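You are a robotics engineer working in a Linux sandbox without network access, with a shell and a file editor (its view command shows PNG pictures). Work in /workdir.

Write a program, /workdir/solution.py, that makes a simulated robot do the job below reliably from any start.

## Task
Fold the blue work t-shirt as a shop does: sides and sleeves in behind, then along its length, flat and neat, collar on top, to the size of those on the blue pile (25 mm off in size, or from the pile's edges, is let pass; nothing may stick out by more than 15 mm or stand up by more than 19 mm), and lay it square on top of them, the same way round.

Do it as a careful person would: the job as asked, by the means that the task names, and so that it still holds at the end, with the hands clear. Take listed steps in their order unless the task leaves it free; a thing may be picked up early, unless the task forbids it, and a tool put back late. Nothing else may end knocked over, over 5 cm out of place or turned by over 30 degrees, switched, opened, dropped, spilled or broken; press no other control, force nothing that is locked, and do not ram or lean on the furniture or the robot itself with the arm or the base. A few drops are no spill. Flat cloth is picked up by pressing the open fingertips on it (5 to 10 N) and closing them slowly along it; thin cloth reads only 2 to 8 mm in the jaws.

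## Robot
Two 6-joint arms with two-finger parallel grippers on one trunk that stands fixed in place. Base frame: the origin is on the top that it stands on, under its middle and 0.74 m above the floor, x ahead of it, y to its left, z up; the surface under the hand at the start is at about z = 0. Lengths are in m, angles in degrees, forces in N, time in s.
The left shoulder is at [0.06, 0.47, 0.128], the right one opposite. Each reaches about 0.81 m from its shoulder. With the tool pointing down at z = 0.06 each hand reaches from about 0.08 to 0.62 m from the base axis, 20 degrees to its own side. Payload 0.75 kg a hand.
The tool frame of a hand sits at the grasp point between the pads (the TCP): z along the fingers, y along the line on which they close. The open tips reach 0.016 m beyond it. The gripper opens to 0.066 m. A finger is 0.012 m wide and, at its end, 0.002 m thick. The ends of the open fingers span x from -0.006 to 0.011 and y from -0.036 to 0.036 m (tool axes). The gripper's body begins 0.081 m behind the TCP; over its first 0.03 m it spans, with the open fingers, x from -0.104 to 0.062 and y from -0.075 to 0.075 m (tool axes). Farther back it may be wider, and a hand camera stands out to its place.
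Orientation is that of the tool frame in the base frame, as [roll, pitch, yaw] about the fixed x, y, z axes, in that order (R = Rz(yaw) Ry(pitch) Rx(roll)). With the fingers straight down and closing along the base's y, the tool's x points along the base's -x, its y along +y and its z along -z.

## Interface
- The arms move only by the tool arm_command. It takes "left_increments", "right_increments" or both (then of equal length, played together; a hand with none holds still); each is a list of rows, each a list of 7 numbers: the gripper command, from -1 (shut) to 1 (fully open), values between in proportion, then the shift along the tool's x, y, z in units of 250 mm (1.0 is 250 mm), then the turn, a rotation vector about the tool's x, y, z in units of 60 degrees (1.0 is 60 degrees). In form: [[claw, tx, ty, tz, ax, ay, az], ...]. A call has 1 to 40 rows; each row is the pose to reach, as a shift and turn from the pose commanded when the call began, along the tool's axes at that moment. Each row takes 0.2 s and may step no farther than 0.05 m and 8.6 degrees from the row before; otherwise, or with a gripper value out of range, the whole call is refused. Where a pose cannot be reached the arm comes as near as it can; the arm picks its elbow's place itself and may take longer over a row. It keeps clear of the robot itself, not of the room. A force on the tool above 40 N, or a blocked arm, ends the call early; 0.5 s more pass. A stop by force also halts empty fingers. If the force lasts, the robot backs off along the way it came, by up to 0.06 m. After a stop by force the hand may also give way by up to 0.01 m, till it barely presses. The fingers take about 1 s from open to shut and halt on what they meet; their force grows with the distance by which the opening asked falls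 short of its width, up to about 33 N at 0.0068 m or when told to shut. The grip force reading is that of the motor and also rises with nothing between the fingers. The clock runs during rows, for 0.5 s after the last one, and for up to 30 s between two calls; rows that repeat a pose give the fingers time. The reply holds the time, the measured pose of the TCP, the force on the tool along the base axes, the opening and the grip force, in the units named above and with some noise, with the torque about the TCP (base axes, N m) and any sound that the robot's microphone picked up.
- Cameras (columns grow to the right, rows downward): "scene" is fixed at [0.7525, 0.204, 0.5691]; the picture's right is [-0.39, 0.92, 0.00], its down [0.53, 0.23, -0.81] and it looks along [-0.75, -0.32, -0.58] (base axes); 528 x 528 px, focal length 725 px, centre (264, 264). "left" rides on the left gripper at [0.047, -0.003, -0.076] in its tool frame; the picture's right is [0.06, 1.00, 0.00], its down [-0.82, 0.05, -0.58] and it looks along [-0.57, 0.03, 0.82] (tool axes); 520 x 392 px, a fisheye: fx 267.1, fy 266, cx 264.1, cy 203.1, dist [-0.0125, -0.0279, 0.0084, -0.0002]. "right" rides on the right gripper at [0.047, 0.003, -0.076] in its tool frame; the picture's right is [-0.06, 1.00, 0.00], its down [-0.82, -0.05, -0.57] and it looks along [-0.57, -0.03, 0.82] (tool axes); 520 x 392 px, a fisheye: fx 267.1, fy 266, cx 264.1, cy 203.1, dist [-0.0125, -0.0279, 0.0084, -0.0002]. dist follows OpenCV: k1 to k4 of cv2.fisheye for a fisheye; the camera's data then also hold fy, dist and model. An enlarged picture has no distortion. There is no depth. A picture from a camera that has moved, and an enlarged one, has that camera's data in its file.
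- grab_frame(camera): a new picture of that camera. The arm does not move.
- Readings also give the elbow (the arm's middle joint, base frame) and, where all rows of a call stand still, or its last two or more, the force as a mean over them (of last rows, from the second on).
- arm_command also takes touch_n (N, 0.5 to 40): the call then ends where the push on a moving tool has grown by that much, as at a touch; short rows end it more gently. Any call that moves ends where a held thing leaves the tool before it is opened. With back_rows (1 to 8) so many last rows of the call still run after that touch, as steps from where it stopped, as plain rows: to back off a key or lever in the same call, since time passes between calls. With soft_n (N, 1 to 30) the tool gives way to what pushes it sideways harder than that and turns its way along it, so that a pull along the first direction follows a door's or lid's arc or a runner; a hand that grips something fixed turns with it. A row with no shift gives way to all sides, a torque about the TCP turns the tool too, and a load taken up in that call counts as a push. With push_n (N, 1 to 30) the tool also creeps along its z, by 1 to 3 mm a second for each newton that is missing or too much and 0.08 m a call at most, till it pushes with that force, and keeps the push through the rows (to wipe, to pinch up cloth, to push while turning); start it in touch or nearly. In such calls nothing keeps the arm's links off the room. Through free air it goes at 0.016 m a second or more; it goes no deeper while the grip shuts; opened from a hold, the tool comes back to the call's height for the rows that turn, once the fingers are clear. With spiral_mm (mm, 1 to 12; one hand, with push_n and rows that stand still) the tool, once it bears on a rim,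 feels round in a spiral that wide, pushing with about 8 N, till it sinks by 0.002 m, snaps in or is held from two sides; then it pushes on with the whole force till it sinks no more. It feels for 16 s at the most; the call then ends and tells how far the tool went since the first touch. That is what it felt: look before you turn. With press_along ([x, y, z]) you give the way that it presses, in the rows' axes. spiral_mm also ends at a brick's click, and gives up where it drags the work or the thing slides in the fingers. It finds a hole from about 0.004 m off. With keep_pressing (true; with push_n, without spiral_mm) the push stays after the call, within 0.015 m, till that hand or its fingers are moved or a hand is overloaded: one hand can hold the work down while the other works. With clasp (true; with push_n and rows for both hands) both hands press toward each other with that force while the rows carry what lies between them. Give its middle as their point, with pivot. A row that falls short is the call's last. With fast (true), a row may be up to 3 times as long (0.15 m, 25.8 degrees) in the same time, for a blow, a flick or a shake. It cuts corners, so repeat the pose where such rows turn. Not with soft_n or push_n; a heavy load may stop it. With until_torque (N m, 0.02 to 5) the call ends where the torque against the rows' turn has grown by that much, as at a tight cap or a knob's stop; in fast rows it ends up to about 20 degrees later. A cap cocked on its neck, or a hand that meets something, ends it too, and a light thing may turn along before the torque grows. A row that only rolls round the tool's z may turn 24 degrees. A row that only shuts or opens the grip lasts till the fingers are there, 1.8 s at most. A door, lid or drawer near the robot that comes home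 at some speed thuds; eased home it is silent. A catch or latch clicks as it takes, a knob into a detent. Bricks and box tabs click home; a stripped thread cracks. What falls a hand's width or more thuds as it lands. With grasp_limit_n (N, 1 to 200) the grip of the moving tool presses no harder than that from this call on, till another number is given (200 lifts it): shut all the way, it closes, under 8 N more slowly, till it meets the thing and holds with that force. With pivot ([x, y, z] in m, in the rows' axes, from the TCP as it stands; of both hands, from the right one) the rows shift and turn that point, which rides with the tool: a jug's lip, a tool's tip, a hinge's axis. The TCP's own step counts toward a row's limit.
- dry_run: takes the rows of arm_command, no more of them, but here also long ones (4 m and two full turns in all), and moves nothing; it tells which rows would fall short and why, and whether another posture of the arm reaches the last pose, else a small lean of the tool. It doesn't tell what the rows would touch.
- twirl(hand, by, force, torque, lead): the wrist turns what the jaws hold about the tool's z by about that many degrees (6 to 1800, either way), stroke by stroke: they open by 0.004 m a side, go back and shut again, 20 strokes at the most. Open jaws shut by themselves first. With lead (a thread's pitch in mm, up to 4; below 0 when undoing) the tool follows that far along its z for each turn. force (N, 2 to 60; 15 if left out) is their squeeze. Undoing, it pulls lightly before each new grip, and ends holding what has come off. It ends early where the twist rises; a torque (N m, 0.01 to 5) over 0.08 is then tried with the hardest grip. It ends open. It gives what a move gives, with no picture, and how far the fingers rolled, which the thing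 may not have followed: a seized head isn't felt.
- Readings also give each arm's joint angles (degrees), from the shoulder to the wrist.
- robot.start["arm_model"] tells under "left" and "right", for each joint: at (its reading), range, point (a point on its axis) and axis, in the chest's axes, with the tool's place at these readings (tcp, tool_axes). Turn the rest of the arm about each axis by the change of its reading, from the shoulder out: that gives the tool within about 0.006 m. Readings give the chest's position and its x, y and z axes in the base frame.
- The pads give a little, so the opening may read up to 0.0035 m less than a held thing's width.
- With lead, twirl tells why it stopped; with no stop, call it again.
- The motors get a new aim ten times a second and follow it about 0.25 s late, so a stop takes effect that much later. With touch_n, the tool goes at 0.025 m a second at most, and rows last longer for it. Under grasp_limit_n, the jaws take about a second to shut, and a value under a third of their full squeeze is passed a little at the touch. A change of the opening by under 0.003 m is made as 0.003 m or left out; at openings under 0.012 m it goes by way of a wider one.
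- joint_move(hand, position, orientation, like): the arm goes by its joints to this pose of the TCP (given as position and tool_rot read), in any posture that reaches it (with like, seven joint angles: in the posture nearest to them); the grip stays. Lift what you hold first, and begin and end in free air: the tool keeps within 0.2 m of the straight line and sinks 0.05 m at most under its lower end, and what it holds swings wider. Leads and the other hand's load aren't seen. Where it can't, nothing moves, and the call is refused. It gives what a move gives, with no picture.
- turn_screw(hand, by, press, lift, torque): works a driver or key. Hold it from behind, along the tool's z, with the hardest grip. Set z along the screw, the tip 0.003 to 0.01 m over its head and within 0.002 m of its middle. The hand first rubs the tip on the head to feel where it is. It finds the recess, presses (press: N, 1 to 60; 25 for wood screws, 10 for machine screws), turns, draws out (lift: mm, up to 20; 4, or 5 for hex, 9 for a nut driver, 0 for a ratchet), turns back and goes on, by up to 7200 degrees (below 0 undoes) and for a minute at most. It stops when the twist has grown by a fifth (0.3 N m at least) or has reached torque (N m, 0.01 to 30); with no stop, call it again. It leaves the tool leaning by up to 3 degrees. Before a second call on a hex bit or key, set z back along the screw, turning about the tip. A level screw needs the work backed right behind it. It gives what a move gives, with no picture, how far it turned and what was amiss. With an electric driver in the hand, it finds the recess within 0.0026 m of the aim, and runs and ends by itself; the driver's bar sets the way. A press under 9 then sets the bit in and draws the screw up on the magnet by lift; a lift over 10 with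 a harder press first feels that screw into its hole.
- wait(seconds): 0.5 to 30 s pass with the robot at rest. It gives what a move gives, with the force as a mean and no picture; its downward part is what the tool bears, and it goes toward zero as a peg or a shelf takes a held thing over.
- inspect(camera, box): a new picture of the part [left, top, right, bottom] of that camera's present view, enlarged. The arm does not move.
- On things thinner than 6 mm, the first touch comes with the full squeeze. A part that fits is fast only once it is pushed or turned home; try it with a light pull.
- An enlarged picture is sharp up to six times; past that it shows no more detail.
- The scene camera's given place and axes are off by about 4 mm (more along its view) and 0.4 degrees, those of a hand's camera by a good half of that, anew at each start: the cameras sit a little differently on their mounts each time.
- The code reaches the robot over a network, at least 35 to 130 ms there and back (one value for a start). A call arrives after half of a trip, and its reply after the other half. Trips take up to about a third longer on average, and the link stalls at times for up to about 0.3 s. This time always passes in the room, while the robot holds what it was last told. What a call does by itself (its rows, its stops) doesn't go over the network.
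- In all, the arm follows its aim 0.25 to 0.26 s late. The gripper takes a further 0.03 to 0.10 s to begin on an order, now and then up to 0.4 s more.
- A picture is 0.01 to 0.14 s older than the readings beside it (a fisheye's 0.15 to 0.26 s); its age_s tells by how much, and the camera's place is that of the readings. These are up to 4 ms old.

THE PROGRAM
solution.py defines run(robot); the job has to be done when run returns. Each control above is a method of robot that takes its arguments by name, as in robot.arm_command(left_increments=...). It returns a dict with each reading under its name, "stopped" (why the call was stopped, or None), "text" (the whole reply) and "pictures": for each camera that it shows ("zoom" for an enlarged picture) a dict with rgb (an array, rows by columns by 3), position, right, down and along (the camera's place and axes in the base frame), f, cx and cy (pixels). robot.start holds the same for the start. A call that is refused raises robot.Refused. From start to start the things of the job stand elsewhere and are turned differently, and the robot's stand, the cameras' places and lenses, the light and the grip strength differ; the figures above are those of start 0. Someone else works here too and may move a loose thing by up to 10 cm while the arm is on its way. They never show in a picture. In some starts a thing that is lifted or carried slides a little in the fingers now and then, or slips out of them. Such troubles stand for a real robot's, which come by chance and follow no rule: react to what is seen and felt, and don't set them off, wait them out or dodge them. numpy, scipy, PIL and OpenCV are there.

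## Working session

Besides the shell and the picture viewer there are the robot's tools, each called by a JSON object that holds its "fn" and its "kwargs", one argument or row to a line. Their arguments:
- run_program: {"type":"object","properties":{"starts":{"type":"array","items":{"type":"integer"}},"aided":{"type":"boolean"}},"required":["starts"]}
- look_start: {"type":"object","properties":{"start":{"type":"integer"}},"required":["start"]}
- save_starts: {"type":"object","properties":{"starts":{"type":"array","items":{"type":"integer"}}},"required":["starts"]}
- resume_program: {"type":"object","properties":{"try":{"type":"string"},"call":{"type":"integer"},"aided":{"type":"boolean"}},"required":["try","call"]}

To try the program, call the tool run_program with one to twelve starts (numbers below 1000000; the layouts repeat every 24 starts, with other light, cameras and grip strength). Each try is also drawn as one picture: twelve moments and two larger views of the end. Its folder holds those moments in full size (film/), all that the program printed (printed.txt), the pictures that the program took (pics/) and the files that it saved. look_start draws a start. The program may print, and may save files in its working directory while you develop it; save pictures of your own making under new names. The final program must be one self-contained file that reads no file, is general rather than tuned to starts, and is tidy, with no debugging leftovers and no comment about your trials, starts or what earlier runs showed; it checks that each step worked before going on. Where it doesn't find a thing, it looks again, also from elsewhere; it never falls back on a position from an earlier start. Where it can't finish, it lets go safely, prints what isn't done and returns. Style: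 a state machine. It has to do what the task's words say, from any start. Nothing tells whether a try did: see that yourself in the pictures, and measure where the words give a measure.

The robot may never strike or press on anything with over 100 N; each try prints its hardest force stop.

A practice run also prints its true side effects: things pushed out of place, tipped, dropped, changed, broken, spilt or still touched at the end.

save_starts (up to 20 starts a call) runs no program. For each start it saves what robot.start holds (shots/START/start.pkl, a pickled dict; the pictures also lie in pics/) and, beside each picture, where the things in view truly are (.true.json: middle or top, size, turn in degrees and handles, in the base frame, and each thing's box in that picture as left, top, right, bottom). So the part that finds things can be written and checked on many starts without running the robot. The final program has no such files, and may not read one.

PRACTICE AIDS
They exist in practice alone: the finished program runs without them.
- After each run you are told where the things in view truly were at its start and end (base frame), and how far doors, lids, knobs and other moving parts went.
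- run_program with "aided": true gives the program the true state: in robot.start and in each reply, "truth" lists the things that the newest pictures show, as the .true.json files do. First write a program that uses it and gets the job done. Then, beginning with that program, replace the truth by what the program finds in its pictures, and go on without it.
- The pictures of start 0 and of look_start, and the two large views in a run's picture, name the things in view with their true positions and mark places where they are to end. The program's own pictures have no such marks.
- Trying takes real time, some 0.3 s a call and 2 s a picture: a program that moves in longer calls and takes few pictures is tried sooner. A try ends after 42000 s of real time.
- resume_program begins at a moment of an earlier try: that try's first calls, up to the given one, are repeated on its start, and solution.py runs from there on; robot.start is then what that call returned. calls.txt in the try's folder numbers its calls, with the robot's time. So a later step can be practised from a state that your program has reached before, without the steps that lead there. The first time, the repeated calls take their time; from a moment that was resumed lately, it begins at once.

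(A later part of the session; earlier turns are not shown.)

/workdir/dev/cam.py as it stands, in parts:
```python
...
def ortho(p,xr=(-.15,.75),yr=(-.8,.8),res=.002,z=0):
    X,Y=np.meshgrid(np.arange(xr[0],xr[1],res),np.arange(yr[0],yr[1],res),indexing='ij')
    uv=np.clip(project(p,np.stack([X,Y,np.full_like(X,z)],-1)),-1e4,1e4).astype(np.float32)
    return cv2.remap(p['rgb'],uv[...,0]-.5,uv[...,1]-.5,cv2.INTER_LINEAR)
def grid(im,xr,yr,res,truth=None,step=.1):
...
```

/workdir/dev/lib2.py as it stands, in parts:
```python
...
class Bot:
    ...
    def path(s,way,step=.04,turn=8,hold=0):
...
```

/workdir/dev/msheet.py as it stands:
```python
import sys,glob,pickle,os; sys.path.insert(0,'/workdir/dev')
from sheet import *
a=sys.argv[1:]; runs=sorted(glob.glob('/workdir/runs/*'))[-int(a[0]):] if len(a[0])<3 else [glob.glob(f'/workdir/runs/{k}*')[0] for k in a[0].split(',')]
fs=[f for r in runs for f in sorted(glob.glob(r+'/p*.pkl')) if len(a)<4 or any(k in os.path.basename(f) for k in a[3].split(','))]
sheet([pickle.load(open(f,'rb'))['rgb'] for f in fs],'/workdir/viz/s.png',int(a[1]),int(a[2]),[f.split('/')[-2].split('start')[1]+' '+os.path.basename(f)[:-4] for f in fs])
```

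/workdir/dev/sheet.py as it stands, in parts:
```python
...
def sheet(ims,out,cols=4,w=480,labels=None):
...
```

```bash
cd /workdir && python dev/msheet.py 015_start64,015_start136,015_start218,015_start171,015_start179 8 240 up_scene,laid_scene,hang2,flap1,down_,strip_scene,hang3,end_scene; cat runs/015_start64/log.txt | cut -c1-170
```

```text
[4 t=1.8 real=3] near L [0.491 0.023 0.15 ] d[-2  4  0] F[-11  12  -3] w0.066 R [ 0.42  -0.278  0.149] d[-2 -4 -1] F[-6 -2 -1] w0.066
   truth [[0.584, 0.145, 0.012], [0.505, 0.001, 0.002], [0.269, -0.191, 0.008], [0.373, 0.051, 0.035]] N [0.298, -0.214, 0.002] open 0.23 top 0.081
[5 t=3.3 real=4] above L [0.492 0.021 0.055] d[1 0 6] F[ 2 -2  4] w0.055 R [ 0.427 -0.275  0.048] d[3 0 2] F[1 0 3] w0.055
[8 t=4.6 real=18] pressed L [0.494 0.019 0.022] d[ 5 -3 15] F[ 4 -3 10] w0.055 R [ 0.426 -0.276  0.018] d[ 5 -2  6] F[1 0 6] w0.055
[9 t=10.2 real=153] shut L [0.49  0.015 0.021] d[ 0 -7 14] F[ 0 -1  9] w0.006 R [ 0.425 -0.273  0.018] d[5 1 5] F[0 1 5] w0.0058
[11 t=13.9 real=246] up L [0.413 0.025 0.537] d[-7 -5 -3] F[ -8   7 -12] w0.005 R [ 0.451 -0.566  0.541] d[1 9 1] F[-2  3 -1] w0.0054
   truth [[0.468, 0.021, 0.103], [0.428, 0.003, 0.547], [0.397, -0.479, 0.389], [0.427, -0.524, 0.025]] N [0.445, -0.598, 0.401] open 0.1 top 0.554
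[17 t=23.0 real=417] laid L [ 0.248 -0.001  0.303] d[-2 -1  3] F[-6 14 -9] w0.0466 R [ 0.278 -0.5    0.298] d[-2  0 -2] F[-3  0 -4] w0.0461
   truth [[0.567, 0.018, 0.002], [0.195, 0.025, 0.018], [0.199, -0.453, 0.001], [0.426, -0.525, 0.001]] N [0.217, -0.572, 0.002] open 0.68 top 0.06
PS [ 0.362 -0.574] PH [0.459 0.022] th 79.830818949972
[18 t=26.2 real=462] above L [0.46  0.022 0.054] d[ 1 -2  6] F[ 3 -3  3] w0.0496 R [ 0.365 -0.57   0.05 ] d[3 2 4] F[1 0 3] w0.0502
[21 t=27.5 real=484] pressed L [0.461 0.021 0.022] d[ 3 -5 15] F[ 8 -7 14] w0.05 R [ 0.363 -0.573  0.018] d[4 1 6] F[0 0 8] w0.0502
[22 t=33.0 real=598] shut L [0.46  0.019 0.021] d[ 2 -6 14] F[ 2 -2  9] w0.005 R [ 0.363 -0.573  0.018] d[4 0 6] F[ 0  1 11] w0.0044
[24 t=36.2 real=656] hang2 L [0.368 0.191 0.511] d[-2  1  1] F[ 4 -4  9] w0.0046 R [ 0.369 -0.42   0.51 ] d[-1  2  0] F[4 2 9] w0.0042
   truth [[0.401, 0.208, 0.424], [0.355, 0.206, 0.149], [0.384, -0.324, 0.02], [0.407, -0.348, 0.29]] N [0.371, -0.449, 0.366] open 0.14 top 0.51
[26 t=39.0 real=698] flap1 L [0.189 0.189 0.29 ] d[-1 -1  0] F[ 4 -8  5] w0.0044 R [ 0.189 -0.423  0.291] d[-1 -1  1] F[3 1 3] w0.0041
   truth [[0.213, 0.21, 0.198], [0.264, 0.199, 0.002], [0.358, -0.316, 0.003], [0.215, -0.348, 0.07]] N [0.193, -0.458, 0.15] open 0.32 top 0.292
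[28 t=42.5 real=755] down L [0.474 0.189 0.026] d[-2 -1  1] F[-13   6   1] w0.0046 R [ 0.476 -0.42   0.027] d[0 2 2] F[-9  0  1] w0.0042
   truth [[0.399, 0.211, 0.002], [0.271, 0.199, 0.002], [0.361, -0.315, 0.001], [0.285, -0.345, 0.006]] N [0.347, -0.46, 0.003] open 0.49 top 0.03
[33 t=47.8 real=803] strip L [0.247 0.001 0.301] d[-3  1  1] F[-5 13 -8] w0.0335 R [ 0.282 -0.451  0.3  ] d[ 2 -1  0] F[5 0 2] w0.0332
   truth [[0.398, 0.21, 0.002], [0.271, 0.199, 0.002], [0.361, -0.315, 0.001], [0.284, -0.345, 0.005]] N [0.345, -0.46, 0.002] open 0.49 top 0.03
[35 t=51.5 real=805] above L [ 0.209 -0.104  0.056] d[ 2 -1  3] F[0 5 2] w0.0505 R [ 0.46  -0.101  0.052] d[2 2 2] F[1 1 3] w0.0502
[38 t=52.8 real=819] pressed L [ 0.207 -0.103  0.018] d[ 2 -2  3] F[ 1 -7  3] w0.0504 R [ 0.458 -0.104  0.018] d[1 1 4] F[4 3 8] w0.0502
[39 t=55.0 real=861] shut L [ 0.206 -0.103  0.017] d[ 1 -2  2] F[-1  4  0] w0.0 R [ 0.458 -0.104  0.018] d[2 0 4] F[2 3 6] w0.0038
[41 t=59.3 real=908] hang3 L [0.179 0.065 0.407] d[-1 -3 -3] F[  4 -13  11] w0.0 R [ 0.182 -0.183  0.405] d[ 2  5 -5] F[4 8 6] w0.0037
   truth [[0.19, -0.18, 0.086], [0.328, -0.069, 0.013], [0.213, -0.227, 0.012], [0.144, -0.119, 0.111]] N [0.171, -0.164, 0.021] open 0.12 top 0.405
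[43 t=63.7 real=958] down3 L [0.501 0.07  0.036] d[1 1 1] F[-13  12   0] w0.0 R [ 0.5   -0.19   0.034] d[ 0 -2 -1] F[-9 -5  2] w0.0038
   truth [[0.246, -0.2, 0.007], [0.373, -0.064, 0.015], [0.221, -0.228, 0.001], [0.249, -0.121, 0.008]] N [0.188, -0.159, 0.008] open 0.21 top 0.068
[48 t=69.1 real=980] end L [0.252 0.147 0.297] d[ 2 -3 -3] F[ 5 -8  3] w0.033 R [ 0.253 -0.299  0.298] d[ 3  1 -2] F[5 3 4] w0.0329
   truth [[0.244, -0.2, 0.006], [0.373, -0.064, 0.015], [0.221, -0.228, 0.001], [0.248, -0.121, 0.007]] N [0.188, -0.159, 0.009] open 0.21 top 0.067
```

View /workdir/viz/s.png

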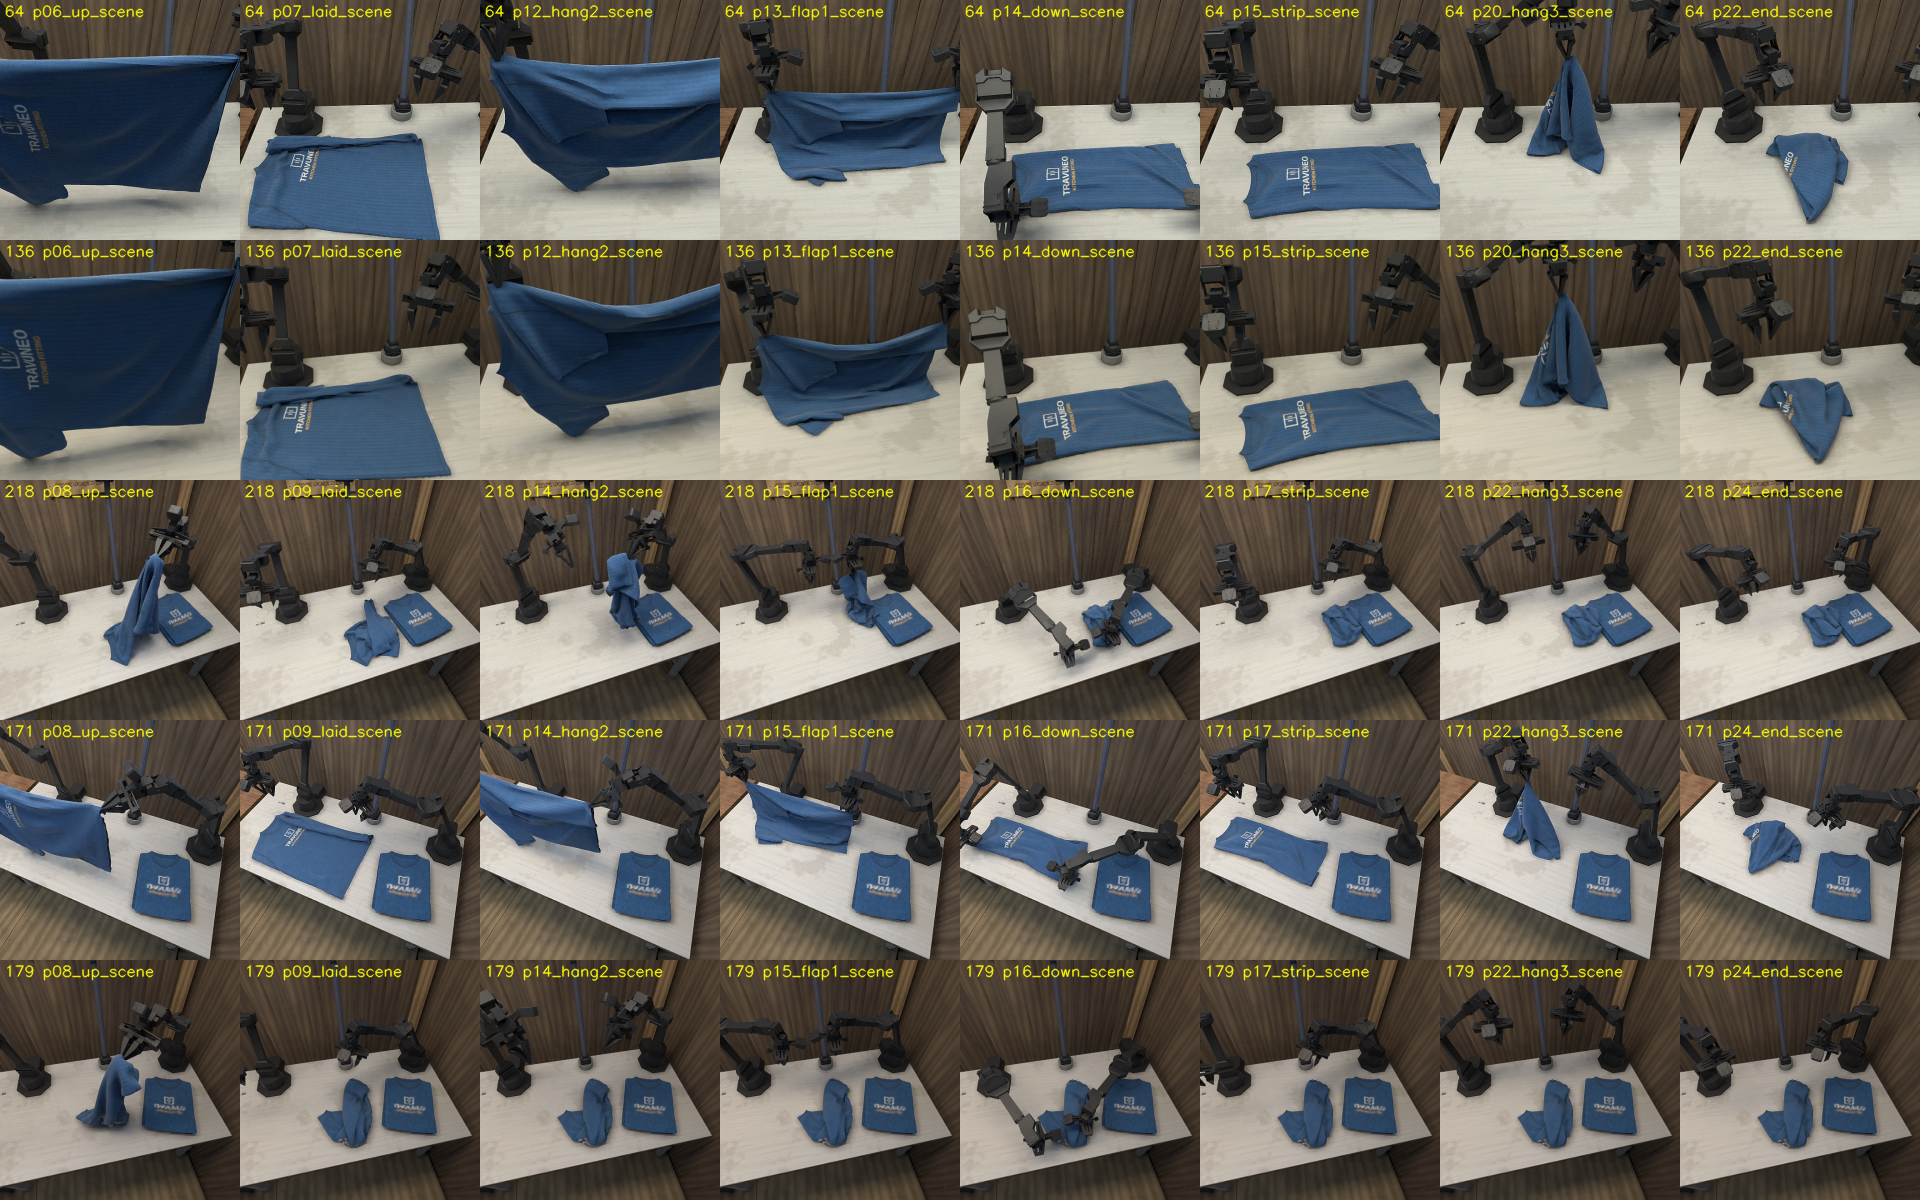

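```bash
cd /workdir && cat > dev/mo.py <<'E'
import sys,glob,pickle,os; sys.path.insert(0,'/workdir/dev')
from cam import *; from sheet import *
a=sys.argv[1:]
runs=[r for k in a[0].split(',') for r in sorted(glob.glob(f'/workdir/runs/{k}'+('*' if '_' not in k else '')))]
fs=[f for run in runs for f in sorted(glob.glob(run+'/p*.pkl')) if any(k in os.path.basename(f) for k in a[1].split(','))]
cols=int(a[2]); w=int(a[3]); r=[float(x) for x in a[4:]]; r=r or [-.15,.75,-.8,.8]; z=r[4] if len(r)>4 else 0
res=(r[3]-r[2])/w
ims=[]
for f in fs:
    p=pickle.load(open(f,'rb')); ims.append(grid(ortho(p,r[:2],r[2:4],res,z),r[:2],r[2:4],res,p.get('truth')))
sheet(ims,'/workdir/viz/s.png',cols,w,[f.split('/')[-2].split('start')[1]+' '+os.path.basename(f)[:-4] for f in fs])
E
python dev/mo.py 015_start64,015_start112,015_start136,015_start58,015_start43,015_start171 strip_scene 2 800 0.1 0.58 -0.7 0.3 0.006; for s in 64 112 136 58 43 171 218 179; do echo == $s; grep -E "pressed|shut|stopped|hang2" runs/015_start$s/log.txt | cut -c1-150; done
```

```text
== 64
[8 t=4.6 real=18] pressed L [0.494 0.019 0.022] d[ 5 -3 15] F[ 4 -3 10] w0.055 R [ 0.426 -0.276  0.018] d[ 5 -2  6] F[1 0 6] w0.055
[9 t=10.2 real=153] shut L [0.49  0.015 0.021] d[ 0 -7 14] F[ 0 -1  9] w0.006 R [ 0.425 -0.273  0.018] d[5 1 5] F[0 1 5] w0.0058
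[21 t=27.5 real=484] pressed L [0.461 0.021 0.022] d[ 3 -5 15] F[ 8 -7 14] w0.05 R [ 0.363 -0.573  0.018] d[4 1 6] F[0 0 8] w0.0502
[22 t=33.0 real=598] shut L [0.46  0.019 0.021] d[ 2 -6 14] F[ 2 -2  9] w0.005 R [ 0.363 -0.573  0.018] d[4 0 6] F[ 0  1 11] w0.0044
[24 t=36.2 real=656] hang2 L [0.368 0.191 0.511] d[-2  1  1] F[ 4 -4  9] w0.0046 R [ 0.369 -0.42   0.51 ] d[-1  2  0] F[4 2 9] w0.0042
[38 t=52.8 real=819] pressed L [ 0.207 -0.103  0.018] d[ 2 -2  3] F[ 1 -7  3] w0.0504 R [ 0.458 -0.104  0.018] d[1 1 4] F[4 3 8] w0.0502
[39 t=55.0 real=861] shut L [ 0.206 -0.103  0.017] d[ 1 -2  2] F[-1  4  0] w0.0 R [ 0.458 -0.104  0.018] d[2 0 4] F[2 3 6] w0.0038
== 112
[8 t=4.8 real=19] pressed L [0.494 0.019 0.022] d[ 3 -4 17] F[ 5 -5 13] w0.055 R [ 0.426 -0.277  0.018] d[ 6 -3  7] F[ 0  0 11] w0.0546
[9 t=7.0 real=73] shut L [0.491 0.016 0.021] d[ 0 -7 16] F[  7 -10  12] w0.0059 R [ 0.425 -0.272  0.018] d[5 2 7] F[ 4  2 10] w0.0051
[21 t=24.3 real=386] pressed L [0.451 0.023 0.021] d[ 2 -3 17] F[ 7 -7 15] w0.0402 R [ 0.385 -0.575  0.018] d[4 1 7] F[ 0  1 13] w0.0406
[22 t=26.5 real=427] shut L [0.45  0.021 0.02 ] d[ 1 -5 16] F[-3  4 10] w0.0035 R [ 0.385 -0.576  0.018] d[5 1 7] F[ 0  1 14] w0.0035
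[24 t=29.7 real=484] hang2 L [0.369 0.196 0.513] d[-1  6  3] F[ 4 -4  9] w0.0031 R [ 0.367 -0.414  0.509] d[-3  0 -1] F[ -6  -2 -13] w0.0031
[38 t=46.4 real=656] pressed L [ 0.207 -0.103  0.019] d[ 1 -3  5] F[ 0 -3  3] w0.0499 R [ 0.459 -0.104  0.017] d[ 2 -2  2] F[2 2 5] w0.0503
[39 t=52.0 real=786] shut L [ 0.207 -0.102  0.018] d[ 1 -1  4] F[-2 17  2] w0.0012 R [ 0.459 -0.104  0.017] d[ 2 -1  2] F[1 0 5] w0.0035
== 136
[8 t=4.8 real=19] pressed L [0.493 0.019 0.022] d[ 3 -3 16] F[ 2 -1 12] w0.0549 R [ 0.426 -0.276  0.018] d[ 5 -1  7] F[ 0  0 10] w0.0549
[9 t=10.3 real=143] shut L [0.49  0.015 0.021] d[ 0 -7 15] F[ 0 -4  8] w0.0068 R [ 0.425 -0.271  0.018] d[5 3 7] F[-1  1  9] w0.0053
[21 t=27.4 real=451] pressed L [0.466 0.018 0.022] d[ 4 -3 15] F[ 5 -4 12] w0.0406 R [ 0.362 -0.561  0.018] d[4 1 6] F[-2  0 10] w0.0397
[22 t=33.0 real=554] shut L [0.466 0.017 0.022] d[ 4 -4 15] F[-8  9  7] w0.004 R [ 0.362 -0.561  0.018] d[4 1 6] F[-2  1 10] w0.0043
[24 t=36.2 real=609] hang2 L [0.368 0.193 0.513] d[-2  3  3] F[-2  1 -4] w0.0034 R [ 0.368 -0.417  0.511] d[-2  1  1] F[-3 -1 -9] w0.004
[38 t=52.3 real=782] pressed L [ 0.208 -0.104  0.021] d[ 3 -2  6] F[-1 -2  4] w0.0505 R [ 0.461 -0.102  0.018] d[ 3 -1  5] F[1 0 8] w0.0499
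[39 t=54.5 real=825] shut L [ 0.208 -0.104  0.019] d[ 3 -2  4] F[-1  6  2] w0.0 R [ 0.46  -0.1    0.018] d[3 2 5] F[-2 -1  7] w0.0037
== 58
[8 t=4.4 real=15] pressed L [0.414 0.088 0.017] d[ 2 -3 11] F[ 3 -3 10] w0.0549 R [ 0.438 -0.21   0.016] d[2 4 8] F[ 2  2 12] w0.0551
[9 t=9.9 real=150] shut L [0.417 0.091 0.017] d[ 4  0 10] F[ 3 -1  8] w0.0062 R [ 0.439 -0.222  0.015] d[ 3 -8  7] F[-5 -7 13] w0.0044
[21 t=26.5 real=481] pressed L [0.452 0.014 0.017] d[4 0 9] F[0 1 5] w0.0504 R [ 0.372 -0.586  0.019] d[4 5 4] F[ 0  1 13] w0.0507
[22 t=28.7 real=522] shut L [0.451 0.011 0.017] d[ 3 -3  9] F[-3  4  6] w0.0036 R [ 0.372 -0.586  0.018] d[4 4 3] F[ 0  1 10] w0.0031
[24 t=31.9 real=576] hang2 L [0.368 0.027 0.506] d[-2 -3 -4] F[ 6 -8 10] w0.0034 R [ 0.368 -0.588  0.507] d[-2 -3 -3] F[ -6   4 -15] w0.0029
[38 t=48.7 real=763] pressed L [ 0.199 -0.253  0.017] d[3 1 1] F[-1  6  4] w0.0554 R [ 0.467 -0.261  0.019] d[3 2 8] F[ 4  1 14] w0.0554
[39 t=50.3 real=799] shut L [ 0.199 -0.254  0.015] d[ 3  1 -1] F[0 1 2] w0.0 R [ 0.465 -0.257  0.019] d[1 5 8] F[-3  0  8] w0.0
== 43
[8 t=4.6 real=35] pressed L [0.515 0.034 0.028] d[ 1 -3  8] F[ 2 -2  4] w0.0549 R [ 0.448 -0.261  0.017] d[1 5 8] F[ 1  0 14] w0.0554
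[9 t=10.2 real=170] shut L [0.515 0.035 0.024] d[ 1 -3  4] F[-1  0  2] w0.0062 R [ 0.446 -0.27   0.016] d[-1 -4  6] F[-13  -9  12] w0.0053
[21 t=26.6 real=461] pressed L [0.458 0.009 0.021] d[ 3 -4 15] F[ 8 -7 13] w0.03 R [ 0.368 -0.591  0.018] d[5 4 3] F[ 0  1 15] w0.0308
[22 t=32.2 real=567] shut L [0.458 0.009 0.021] d[ 3 -4 15] F[-9 10  8] w0.0028 R [ 0.368 -0.593  0.018] d[5 3 3] F[-1  0 11] w0.0031
[24 t=35.1 real=623] hang2 L [0.369 0.191 0.512] d[-1  1  2] F[ -8   5 -14] w0.0025 R [ 0.369 -0.429  0.505] d[-1  1 -5] F[ -5   0 -12] w0.0025
[38 t=51.5 real=783] pressed L [ 0.207 -0.105  0.023] d[ 0 -2  6] F[ 0 -4  3] w0.0504 R [ 0.458 -0.102  0.019] d[2 2 5] F[4 4 9] w0.0504
[39 t=57.1 real=861] shut L [ 0.207 -0.104  0.018] d[0 0 1] F[  2 -15   7] w0.0 R [ 0.46  -0.104  0.017] d[3 1 4] F[6 5 8] w0.0025
== 171
[4 t=4.7 real=23] pressed L [0.199 0.252 0.248] d[-1  2 -2] F[-1  2  0] w0.066 R [ 0.478 -0.219  0.017] d[3 0 6] F[ 2  1 10] w0.055
[5 t=7.1 real=75] shut L [0.199 0.252 0.248] d[-1  2 -2] F[-1  2 -1] w0.066 R [ 0.475 -0.21   0.018] d[0 9 7] F[ 5  7 12] w0.004
[17 t=19.0 real=227] pressed L [0.335 0.002 0.019] d[6 0 8] F[ 3 -4 15] w0.055 R [ 0.416 -0.516  0.018] d[4 0 6] F[ 2  1 12] w0.0548
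[18 t=24.6 real=355] shut L [0.34  0.004 0.019] d[11  2  8] F[ 0  2 12] w0.0055 R [ 0.417 -0.52   0.017] d[ 5 -5  6] F[ 3 -3 10] w0.003
[30 t=41.2 real=631] pressed L [0.456 0.022 0.019] d[5 4 3] F[ 2 -1  5] w0.0398 R [ 0.447 -0.592  0.018] d[3 1 8] F[ 1  0 16] w0.0403
[31 t=46.8 real=750] shut L [0.455 0.019 0.019] d[4 1 3] F[-1  2  7] w0.0043 R [ 0.447 -0.594  0.018] d[4 0 8] F[-2  0 12] w0.004
[33 t=49.8 real=802] hang2 L [0.369 0.025 0.498] d[ -1  -5 -12] F[-3  4 -7] w0.0035 R [ 0.37  -0.585  0.51 ] d[0 2 0] F[ -5   4 -10] w0.0037
[47 t=66.9 real=939] pressed L [ 0.203 -0.253  0.019] d[ 7  4 -7] F[-4 15  5] w0.0545 R [ 0.468 -0.261  0.02 ] d[ 5 -2  5] F[ 2 -1  7] w0.055
[48 t=68.5 real=960] shut L [ 0.199 -0.254  0.018] d[ 3  3 -9] F[-1  5  3] w0.0 R [ 0.466 -0.259  0.019] d[3 0 4] F[2 0 9] w0.002
== 218
[4 t=5.2 real=30] pressed L [0.199 0.252 0.248] d[-1  2 -2] F[-3  4 -3] w0.0659 R [ 0.473 -0.115  0.022] d[ 3  2 12] F[ 5  4 16] w0.0547
[5 t=10.9 real=158] shut L [0.199 0.252 0.248] d[-1  2 -2] F[-3  4 -5] w0.0659 R [ 0.469 -0.109  0.02 ] d[-1  8 10] F[-7 -3 10] w0.0061
[17 t=23.7 real=349] pressed L [0.364 0.081 0.026] d[ 6 -4 16] F[-1  0 21] w0.055 R [ 0.51  -0.417  0.017] d[3 2 7] F[ 0  0 12] w0.0547
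[18 t=29.3 real=513] shut L [0.373 0.087 0.026] d[15  2 16] F[-1  6 17] w0.0038 R [ 0.509 -0.4    0.016] d[ 2 18  6] F[-4  6  6] w0.0
[30 t=46.7 real=768] pressed L [0.414 0.016 0.031] d[ 4 -5 23] F[ 1 -2 21] w0.0496 R [ 0.57  -0.164  0.021] d[ 4 -4 10] F[ 5  1 16] w0.0506
[31 t=48.9 real=837] shut L [0.413 0.014 0.031] d[ 4 -7 22] F[-3  4 18] w0.0056 R [ 0.567 -0.159  0.019] d[1 1 8] F[-2  0 10] w0.0
[33 t=52.1 real=892] hang2 L [0.369 0.027 0.504] d[-1 -3 -6] F[ 2 -1  1] w0.0042 R [ 0.371 -0.21   0.508] d[ 1  2 -2] F[ 4  4 10] w0.0
[47 t=69.7 real=1019] pressed L [ 0.202 -0.252  0.017] d[ 7  5 -9] F[-4 14  4] w0.055 R [ 0.466 -0.261  0.019] d[ 3 -2  5] F[2 0 9] w0.0552
[48 t=71.3 real=1020] shut L [ 0.201 -0.253  0.016] d[ 6  3 -9] F[-4 13  4] w0.0 R [ 0.465 -0.259  0.017] d[1 0 2] F[0 0 4] w0.0
== 179
[4 t=4.4 real=22] pressed L [0.199 0.252 0.25 ] d[-1  2  0] F[0 1 2] w0.066 R [ 0.451 -0.102  0.02 ] d[ 4  4 12] F[ 3  4 15] w0.055
[5 t=6.6 real=68] shut L [0.199 0.252 0.25 ] d[-1  2  0] F[1 0 2] w0.066 R [ 0.446 -0.095  0.02 ] d[-1 11 11] F[ 1  5 12] w0.0043
[17 t=18.1 real=254] pressed L [0.343 0.095 0.026] d[ 4 -3 14] F[-1  0 19] w0.0547 R [ 0.446 -0.407  0.017] d[2 1 7] F[-1  0 11] w0.0547
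[18 t=23.7 real=426] shut L [0.351 0.1   0.026] d[11  2 13] F[ 1  4 17] w0.0067 R [ 0.447 -0.395  0.016] d[ 3 13  6] F[1 4 5] w0.0
  stopped: stopped in row 19 (right hand): the force on the tool passed its limit at 40 N (the readings are from after the stop); the commanded pose i
  stopped: stopped in row 2 (right hand): the force on the tool passed its limit at 40 N (the readings are from after the stop); the commanded pose is
[30 t=41.6 real=678] pressed L [ 0.185 -0.028  0.097] d[0 0 0] F[-1  7 -2] w0.0398 R [ 0.399 -0.003  0.137] d[0 0 0] F[-1 -1  1] w0.0403
[31 t=43.0 real=688] shut L [ 0.185 -0.028  0.097] d[0 0 0] F[ 0 -2  1] w0.0 R [ 0.399 -0.003  0.137] d[0 0 0] F[-2 -1  1] w0.0
[33 t=48.0 real=705] hang2 L [0.37  0.037 0.512] d[0 7 2] F[ -8   9 -13] w0.0 R [ 0.366 -0.211  0.51 ] d[-4 -6  0] F[ -5  -5 -11] w0.0
[47 t=64.2 real=800] pressed L [ 0.202 -0.254  0.019] d[ 2 -1  7] F[-1  7  4] w0.055 R [ 0.467 -0.26   0.019] d[2 1 7] F[2 1 3] w0.055
[48 t=65.6 real=801] shut L [ 0.2   -0.255  0.02 ] d[ 0 -2  7] F[-1  2  2] w0.0 R [ 0.466 -0.259  0.017] d[2 2 5] F[3 1 3] w0.0
```

View /workdir/viz/s.png

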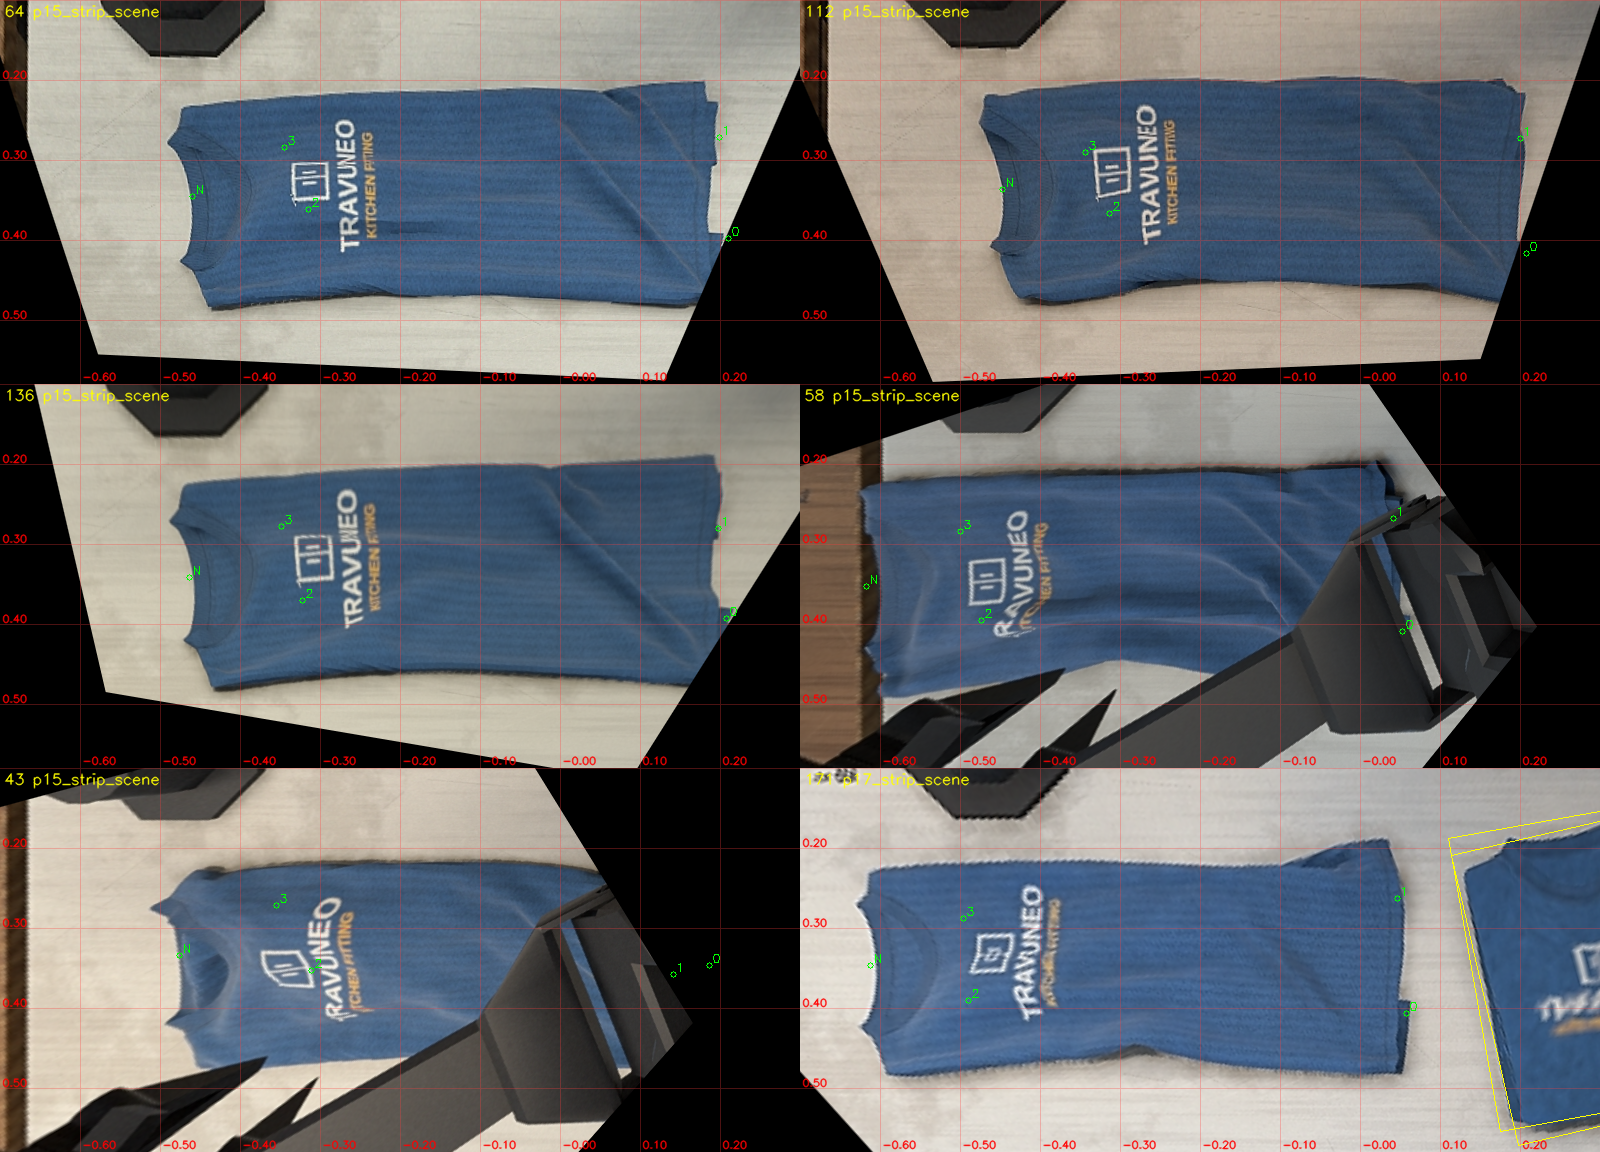

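```bash
cd /workdir && python dev/msheet.py 015_start64 4 440 left,right
```

```text
(no output)
```

View /workdir/viz/s.png

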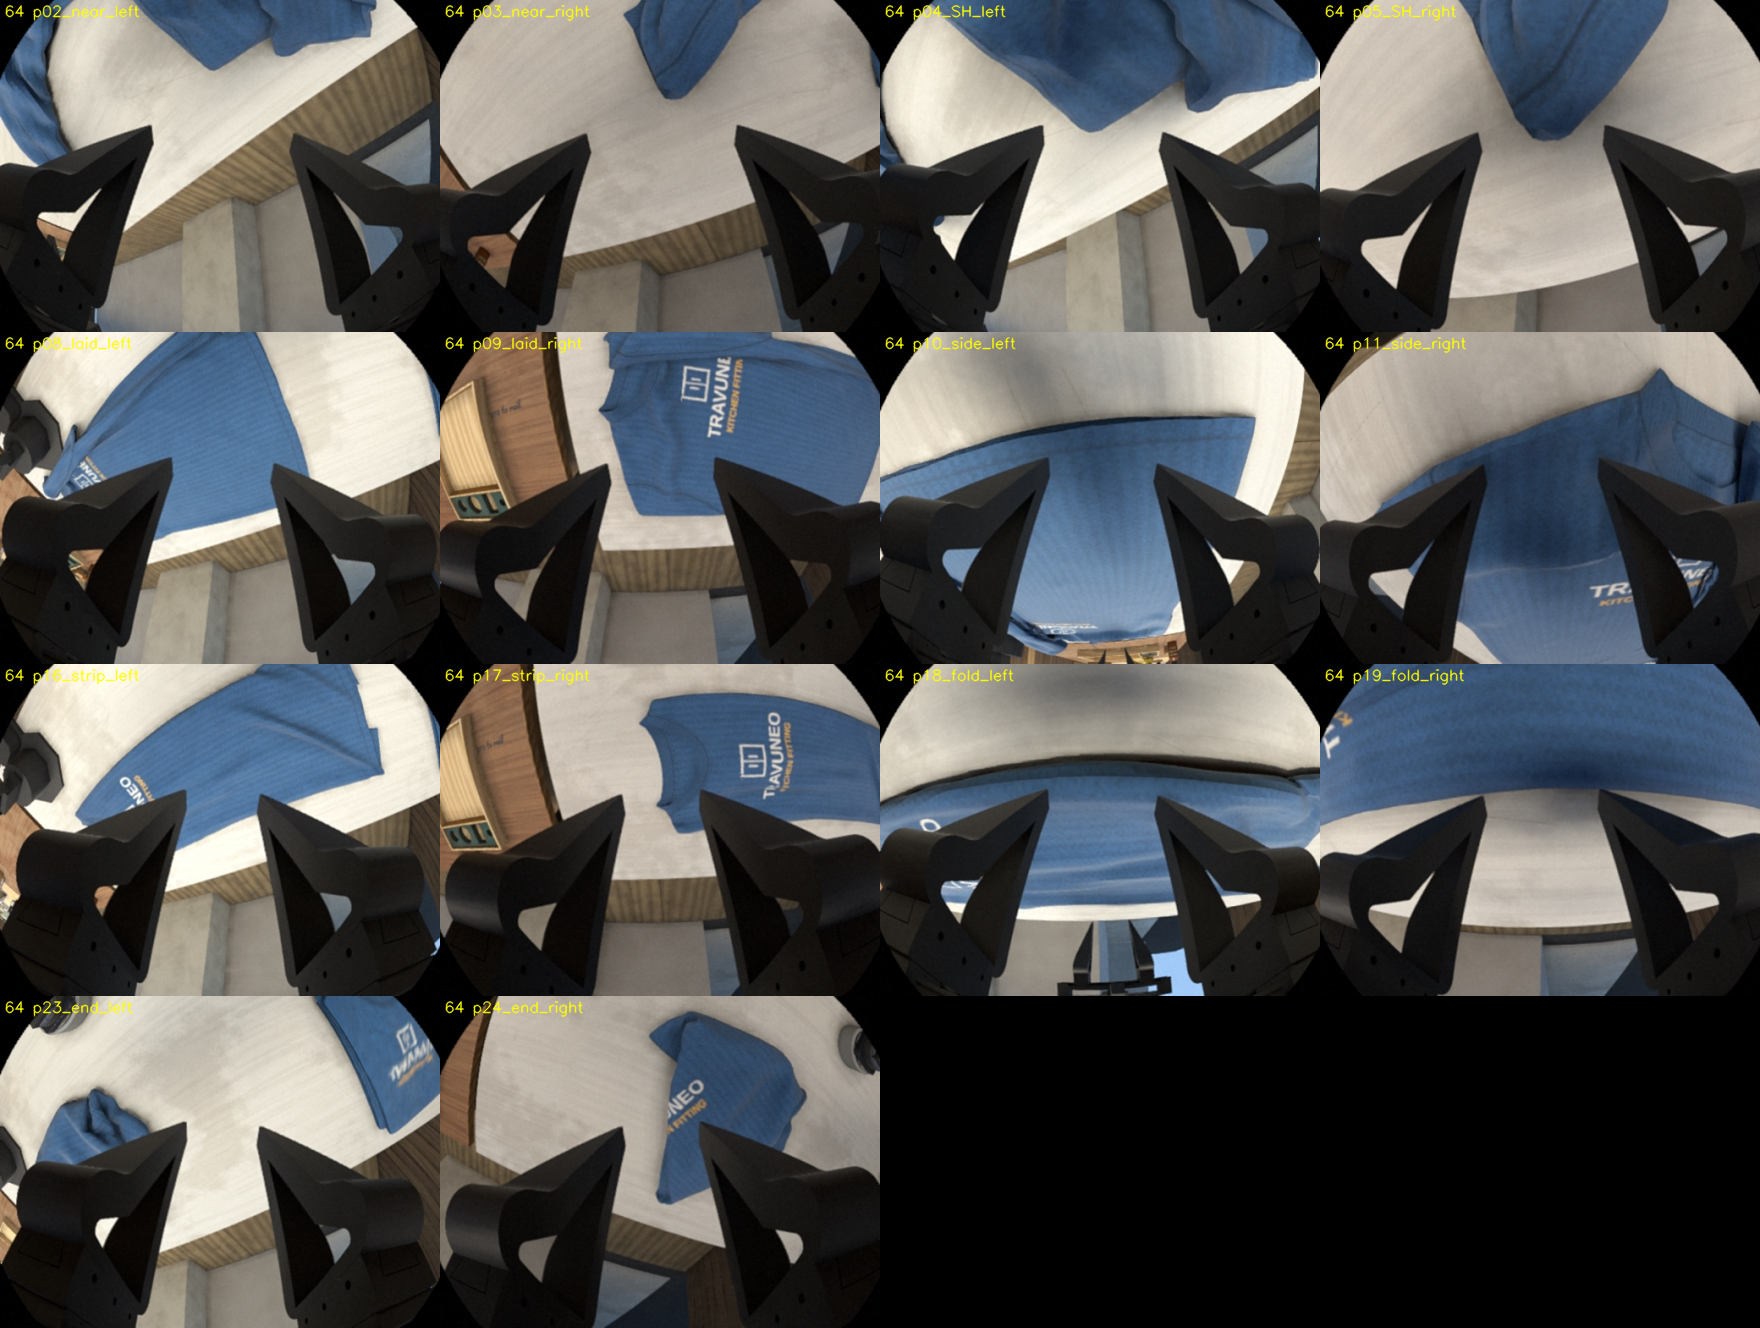

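```bash
cd /workdir && cat > dev/t1.py <<'E'
import sys,glob,pickle,os; sys.path.insert(0,'/workdir/dev')
from cam import *; from sheet import *
ims=[]
for run in ('015_start64','015_start171'):
  for k in ('strip_scene','strip_left','strip_right'):
    p=pickle.load(open(glob.glob(f'runs/{run}/p*{k}.pkl')[0],'rb'))
    o=ortho(p,(-.1,.7),(-.75,.45),.002)
    g=cv2.cvtColor(o,cv2.COLOR_RGB2GRAY).astype(np.float32)+5
    d=(cv2.GaussianBlur(g,(0,0),1.2)/cv2.GaussianBlur(g,(0,0),12)-1)*1500+128
    ims.append(grid(np.repeat(np.clip(d,0,255).astype(np.uint8)[...,None],3,2),(-.1,.7),(-.75,.45),.002))
sheet(ims,'viz/s.png',3,600)
print({k:v for k,v in p.items() if k not in('rgb','read','truth')})
E
python dev/t1.py; python - <<'E'
import pickle
h=pickle.load(open('/workdir/runs/015_start179/hist.pkl','rb'))
for e in h:
    if e['read'].get('stopped'): print(e['read']['text']); break
r=pickle.load(open('/workdir/shots/64/start.pkl','rb')); print(r.keys()); print(r['arm_model']['left'])
E
```

```text
{'position': array([ 0.2341, -0.4469,  0.3724]), 'right': array([ 0.0638,  0.998 , -0.0043]), 'down': array([ 0.8217, -0.0501,  0.5678]), 'along': array([ 0.5665, -0.0397, -0.8232]), 'f': 267.1, 'cx': 264.1, 'cy': 203.1, 'fy': 266.0, 'dist': array([-0.0125, -0.0279,  0.0084, -0.0002]), 'model': 'fisheye', 'age_s': 0.204, 'cam': 'right', 'cmd': {'left': (array([2.50000000e-01, 3.46944695e-18, 3.00000000e-01]), array([[-0.86153787,  0.50350462,  0.06508146],
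       [ 0.48889925,  0.85735607, -0.16099097],
       [-0.13685768, -0.10688154, -0.98480775]])), 'right': (array([ 0.28, -0.45,  0.3 ]), array([[-1.0000000e+00, -3.2162453e-16,  0.0000000e+00],
       [-3.2162453e-16,  1.0000000e+00,  0.0000000e+00],
       [ 0.0000000e+00,  0.0000000e+00, -1.0000000e+00]]))}, 'n': 42}
time_s: 40.3
left_position: [0.1853, -0.0269, 0.1037]
left_tool_rot: [179.1, 0.5, 147.2]
left_wrist_force: [-1.2, 4.9, -2.0]
left_wrist_torque: [-0.26, -0.01, 0.0]
left_gripper_width: 0.0398
left_gripper_force: 0.1
left_joint angles: [76.2, 33.8, 0.0, 64.1, -0.9, 82.4, 43.4]
left_elbow: [0.1121, 0.2601, 0.344]
right_position: [0.3991, -0.0052, 0.1249]
right_tool_rot: [61.5, 82.5, -159.8]
right_wrist_force: [4.1, 3.1, 1.0]
right_wrist_torque: [0.02, 0.0, -0.07]
right_gripper_width: 0.0403
right_gripper_force: 0.1
right_joint angles: [34.3, 67.8, 0.0, 36.5, 90.0, 104.7, -97.2]
right_elbow: [0.308, -0.3009, 0.1859]
right hand out of reach, approached as far as the arm can: row 18 (row 18: joint 2 at its end (1 is at the shoulder); short by 0.014 m and 4.0 degrees)
left joints allow a turn about the tool's z of: [210.0, -130.0]
right joints allow a turn about the tool's z of: [270.0, -70.0]
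chest position: [-0.0001, -0.0001, 0.1279]
chest axes: [[1.0, 0.0, 0.0], [0.0, 1.0, 0.0], [0.0, 0.0, 1.0]]
stops so far: 1, the hardest at 40 N
stopped in row 19 (right hand): the force on the tool passed its limit at 40 N (the readings are from after the stop); the commanded pose is now the measured one
dict_keys(['stopped', 'text', 'time_s', 'left_position', 'left_tool_rot', 'left_wrist_force', 'left_wrist_torque', 'left_gripper_width', 'left_gripper_force', 'left_joint angles', 'left_elbow', 'right_position', 'right_tool_rot', 'right_wrist_force', 'right_wrist_torque', 'right_gripper_width', 'right_gripper_force', 'right_joint angles', 'right_elbow', 'chest position', 'chest axes', 'pictures', 'arm_model'])
{'at': [60.78, 20.29, 0.0, 52.1, 0.02, 108.65, 60.42], 'range': [[-175.0, 175.0], [-104.0, 70.0], [0.0, 0.0], [2.0, 178.0], [-175.0, 175.0], [-105.0, 126.0], [-175.0, 175.0]], 'point': [[0.06, 0.47, -0.048], [0.06, 0.47, 0.0], [0.06, 0.47, 0.0], [0.138, 0.3305, 0.2608], [0.2311, 0.1641, 0.3213], [0.2776, 0.0809, 0.3516], [0.2766, 0.0825, 0.2468]], 'axis': [[0.0, 0.0, -1.0], [0.8728, 0.4881, 0.0], [0.0, 0.0, 0.0], [0.8728, 0.4881, 0.0], [-0.4652, 0.8319, -0.3026], [0.8729, 0.488, -0.0004], [0.0092, -0.0156, 0.9998]], 'slides': [False, False, False, False, False, False, False], 'tcp': [0.2758, 0.084, 0.1518], 'tool_axes': [[-0.9999, 0.0056, 0.0085], [0.0057, 0.9999, 0.0156], [-0.0084, 0.0156, -0.9998]]}
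```

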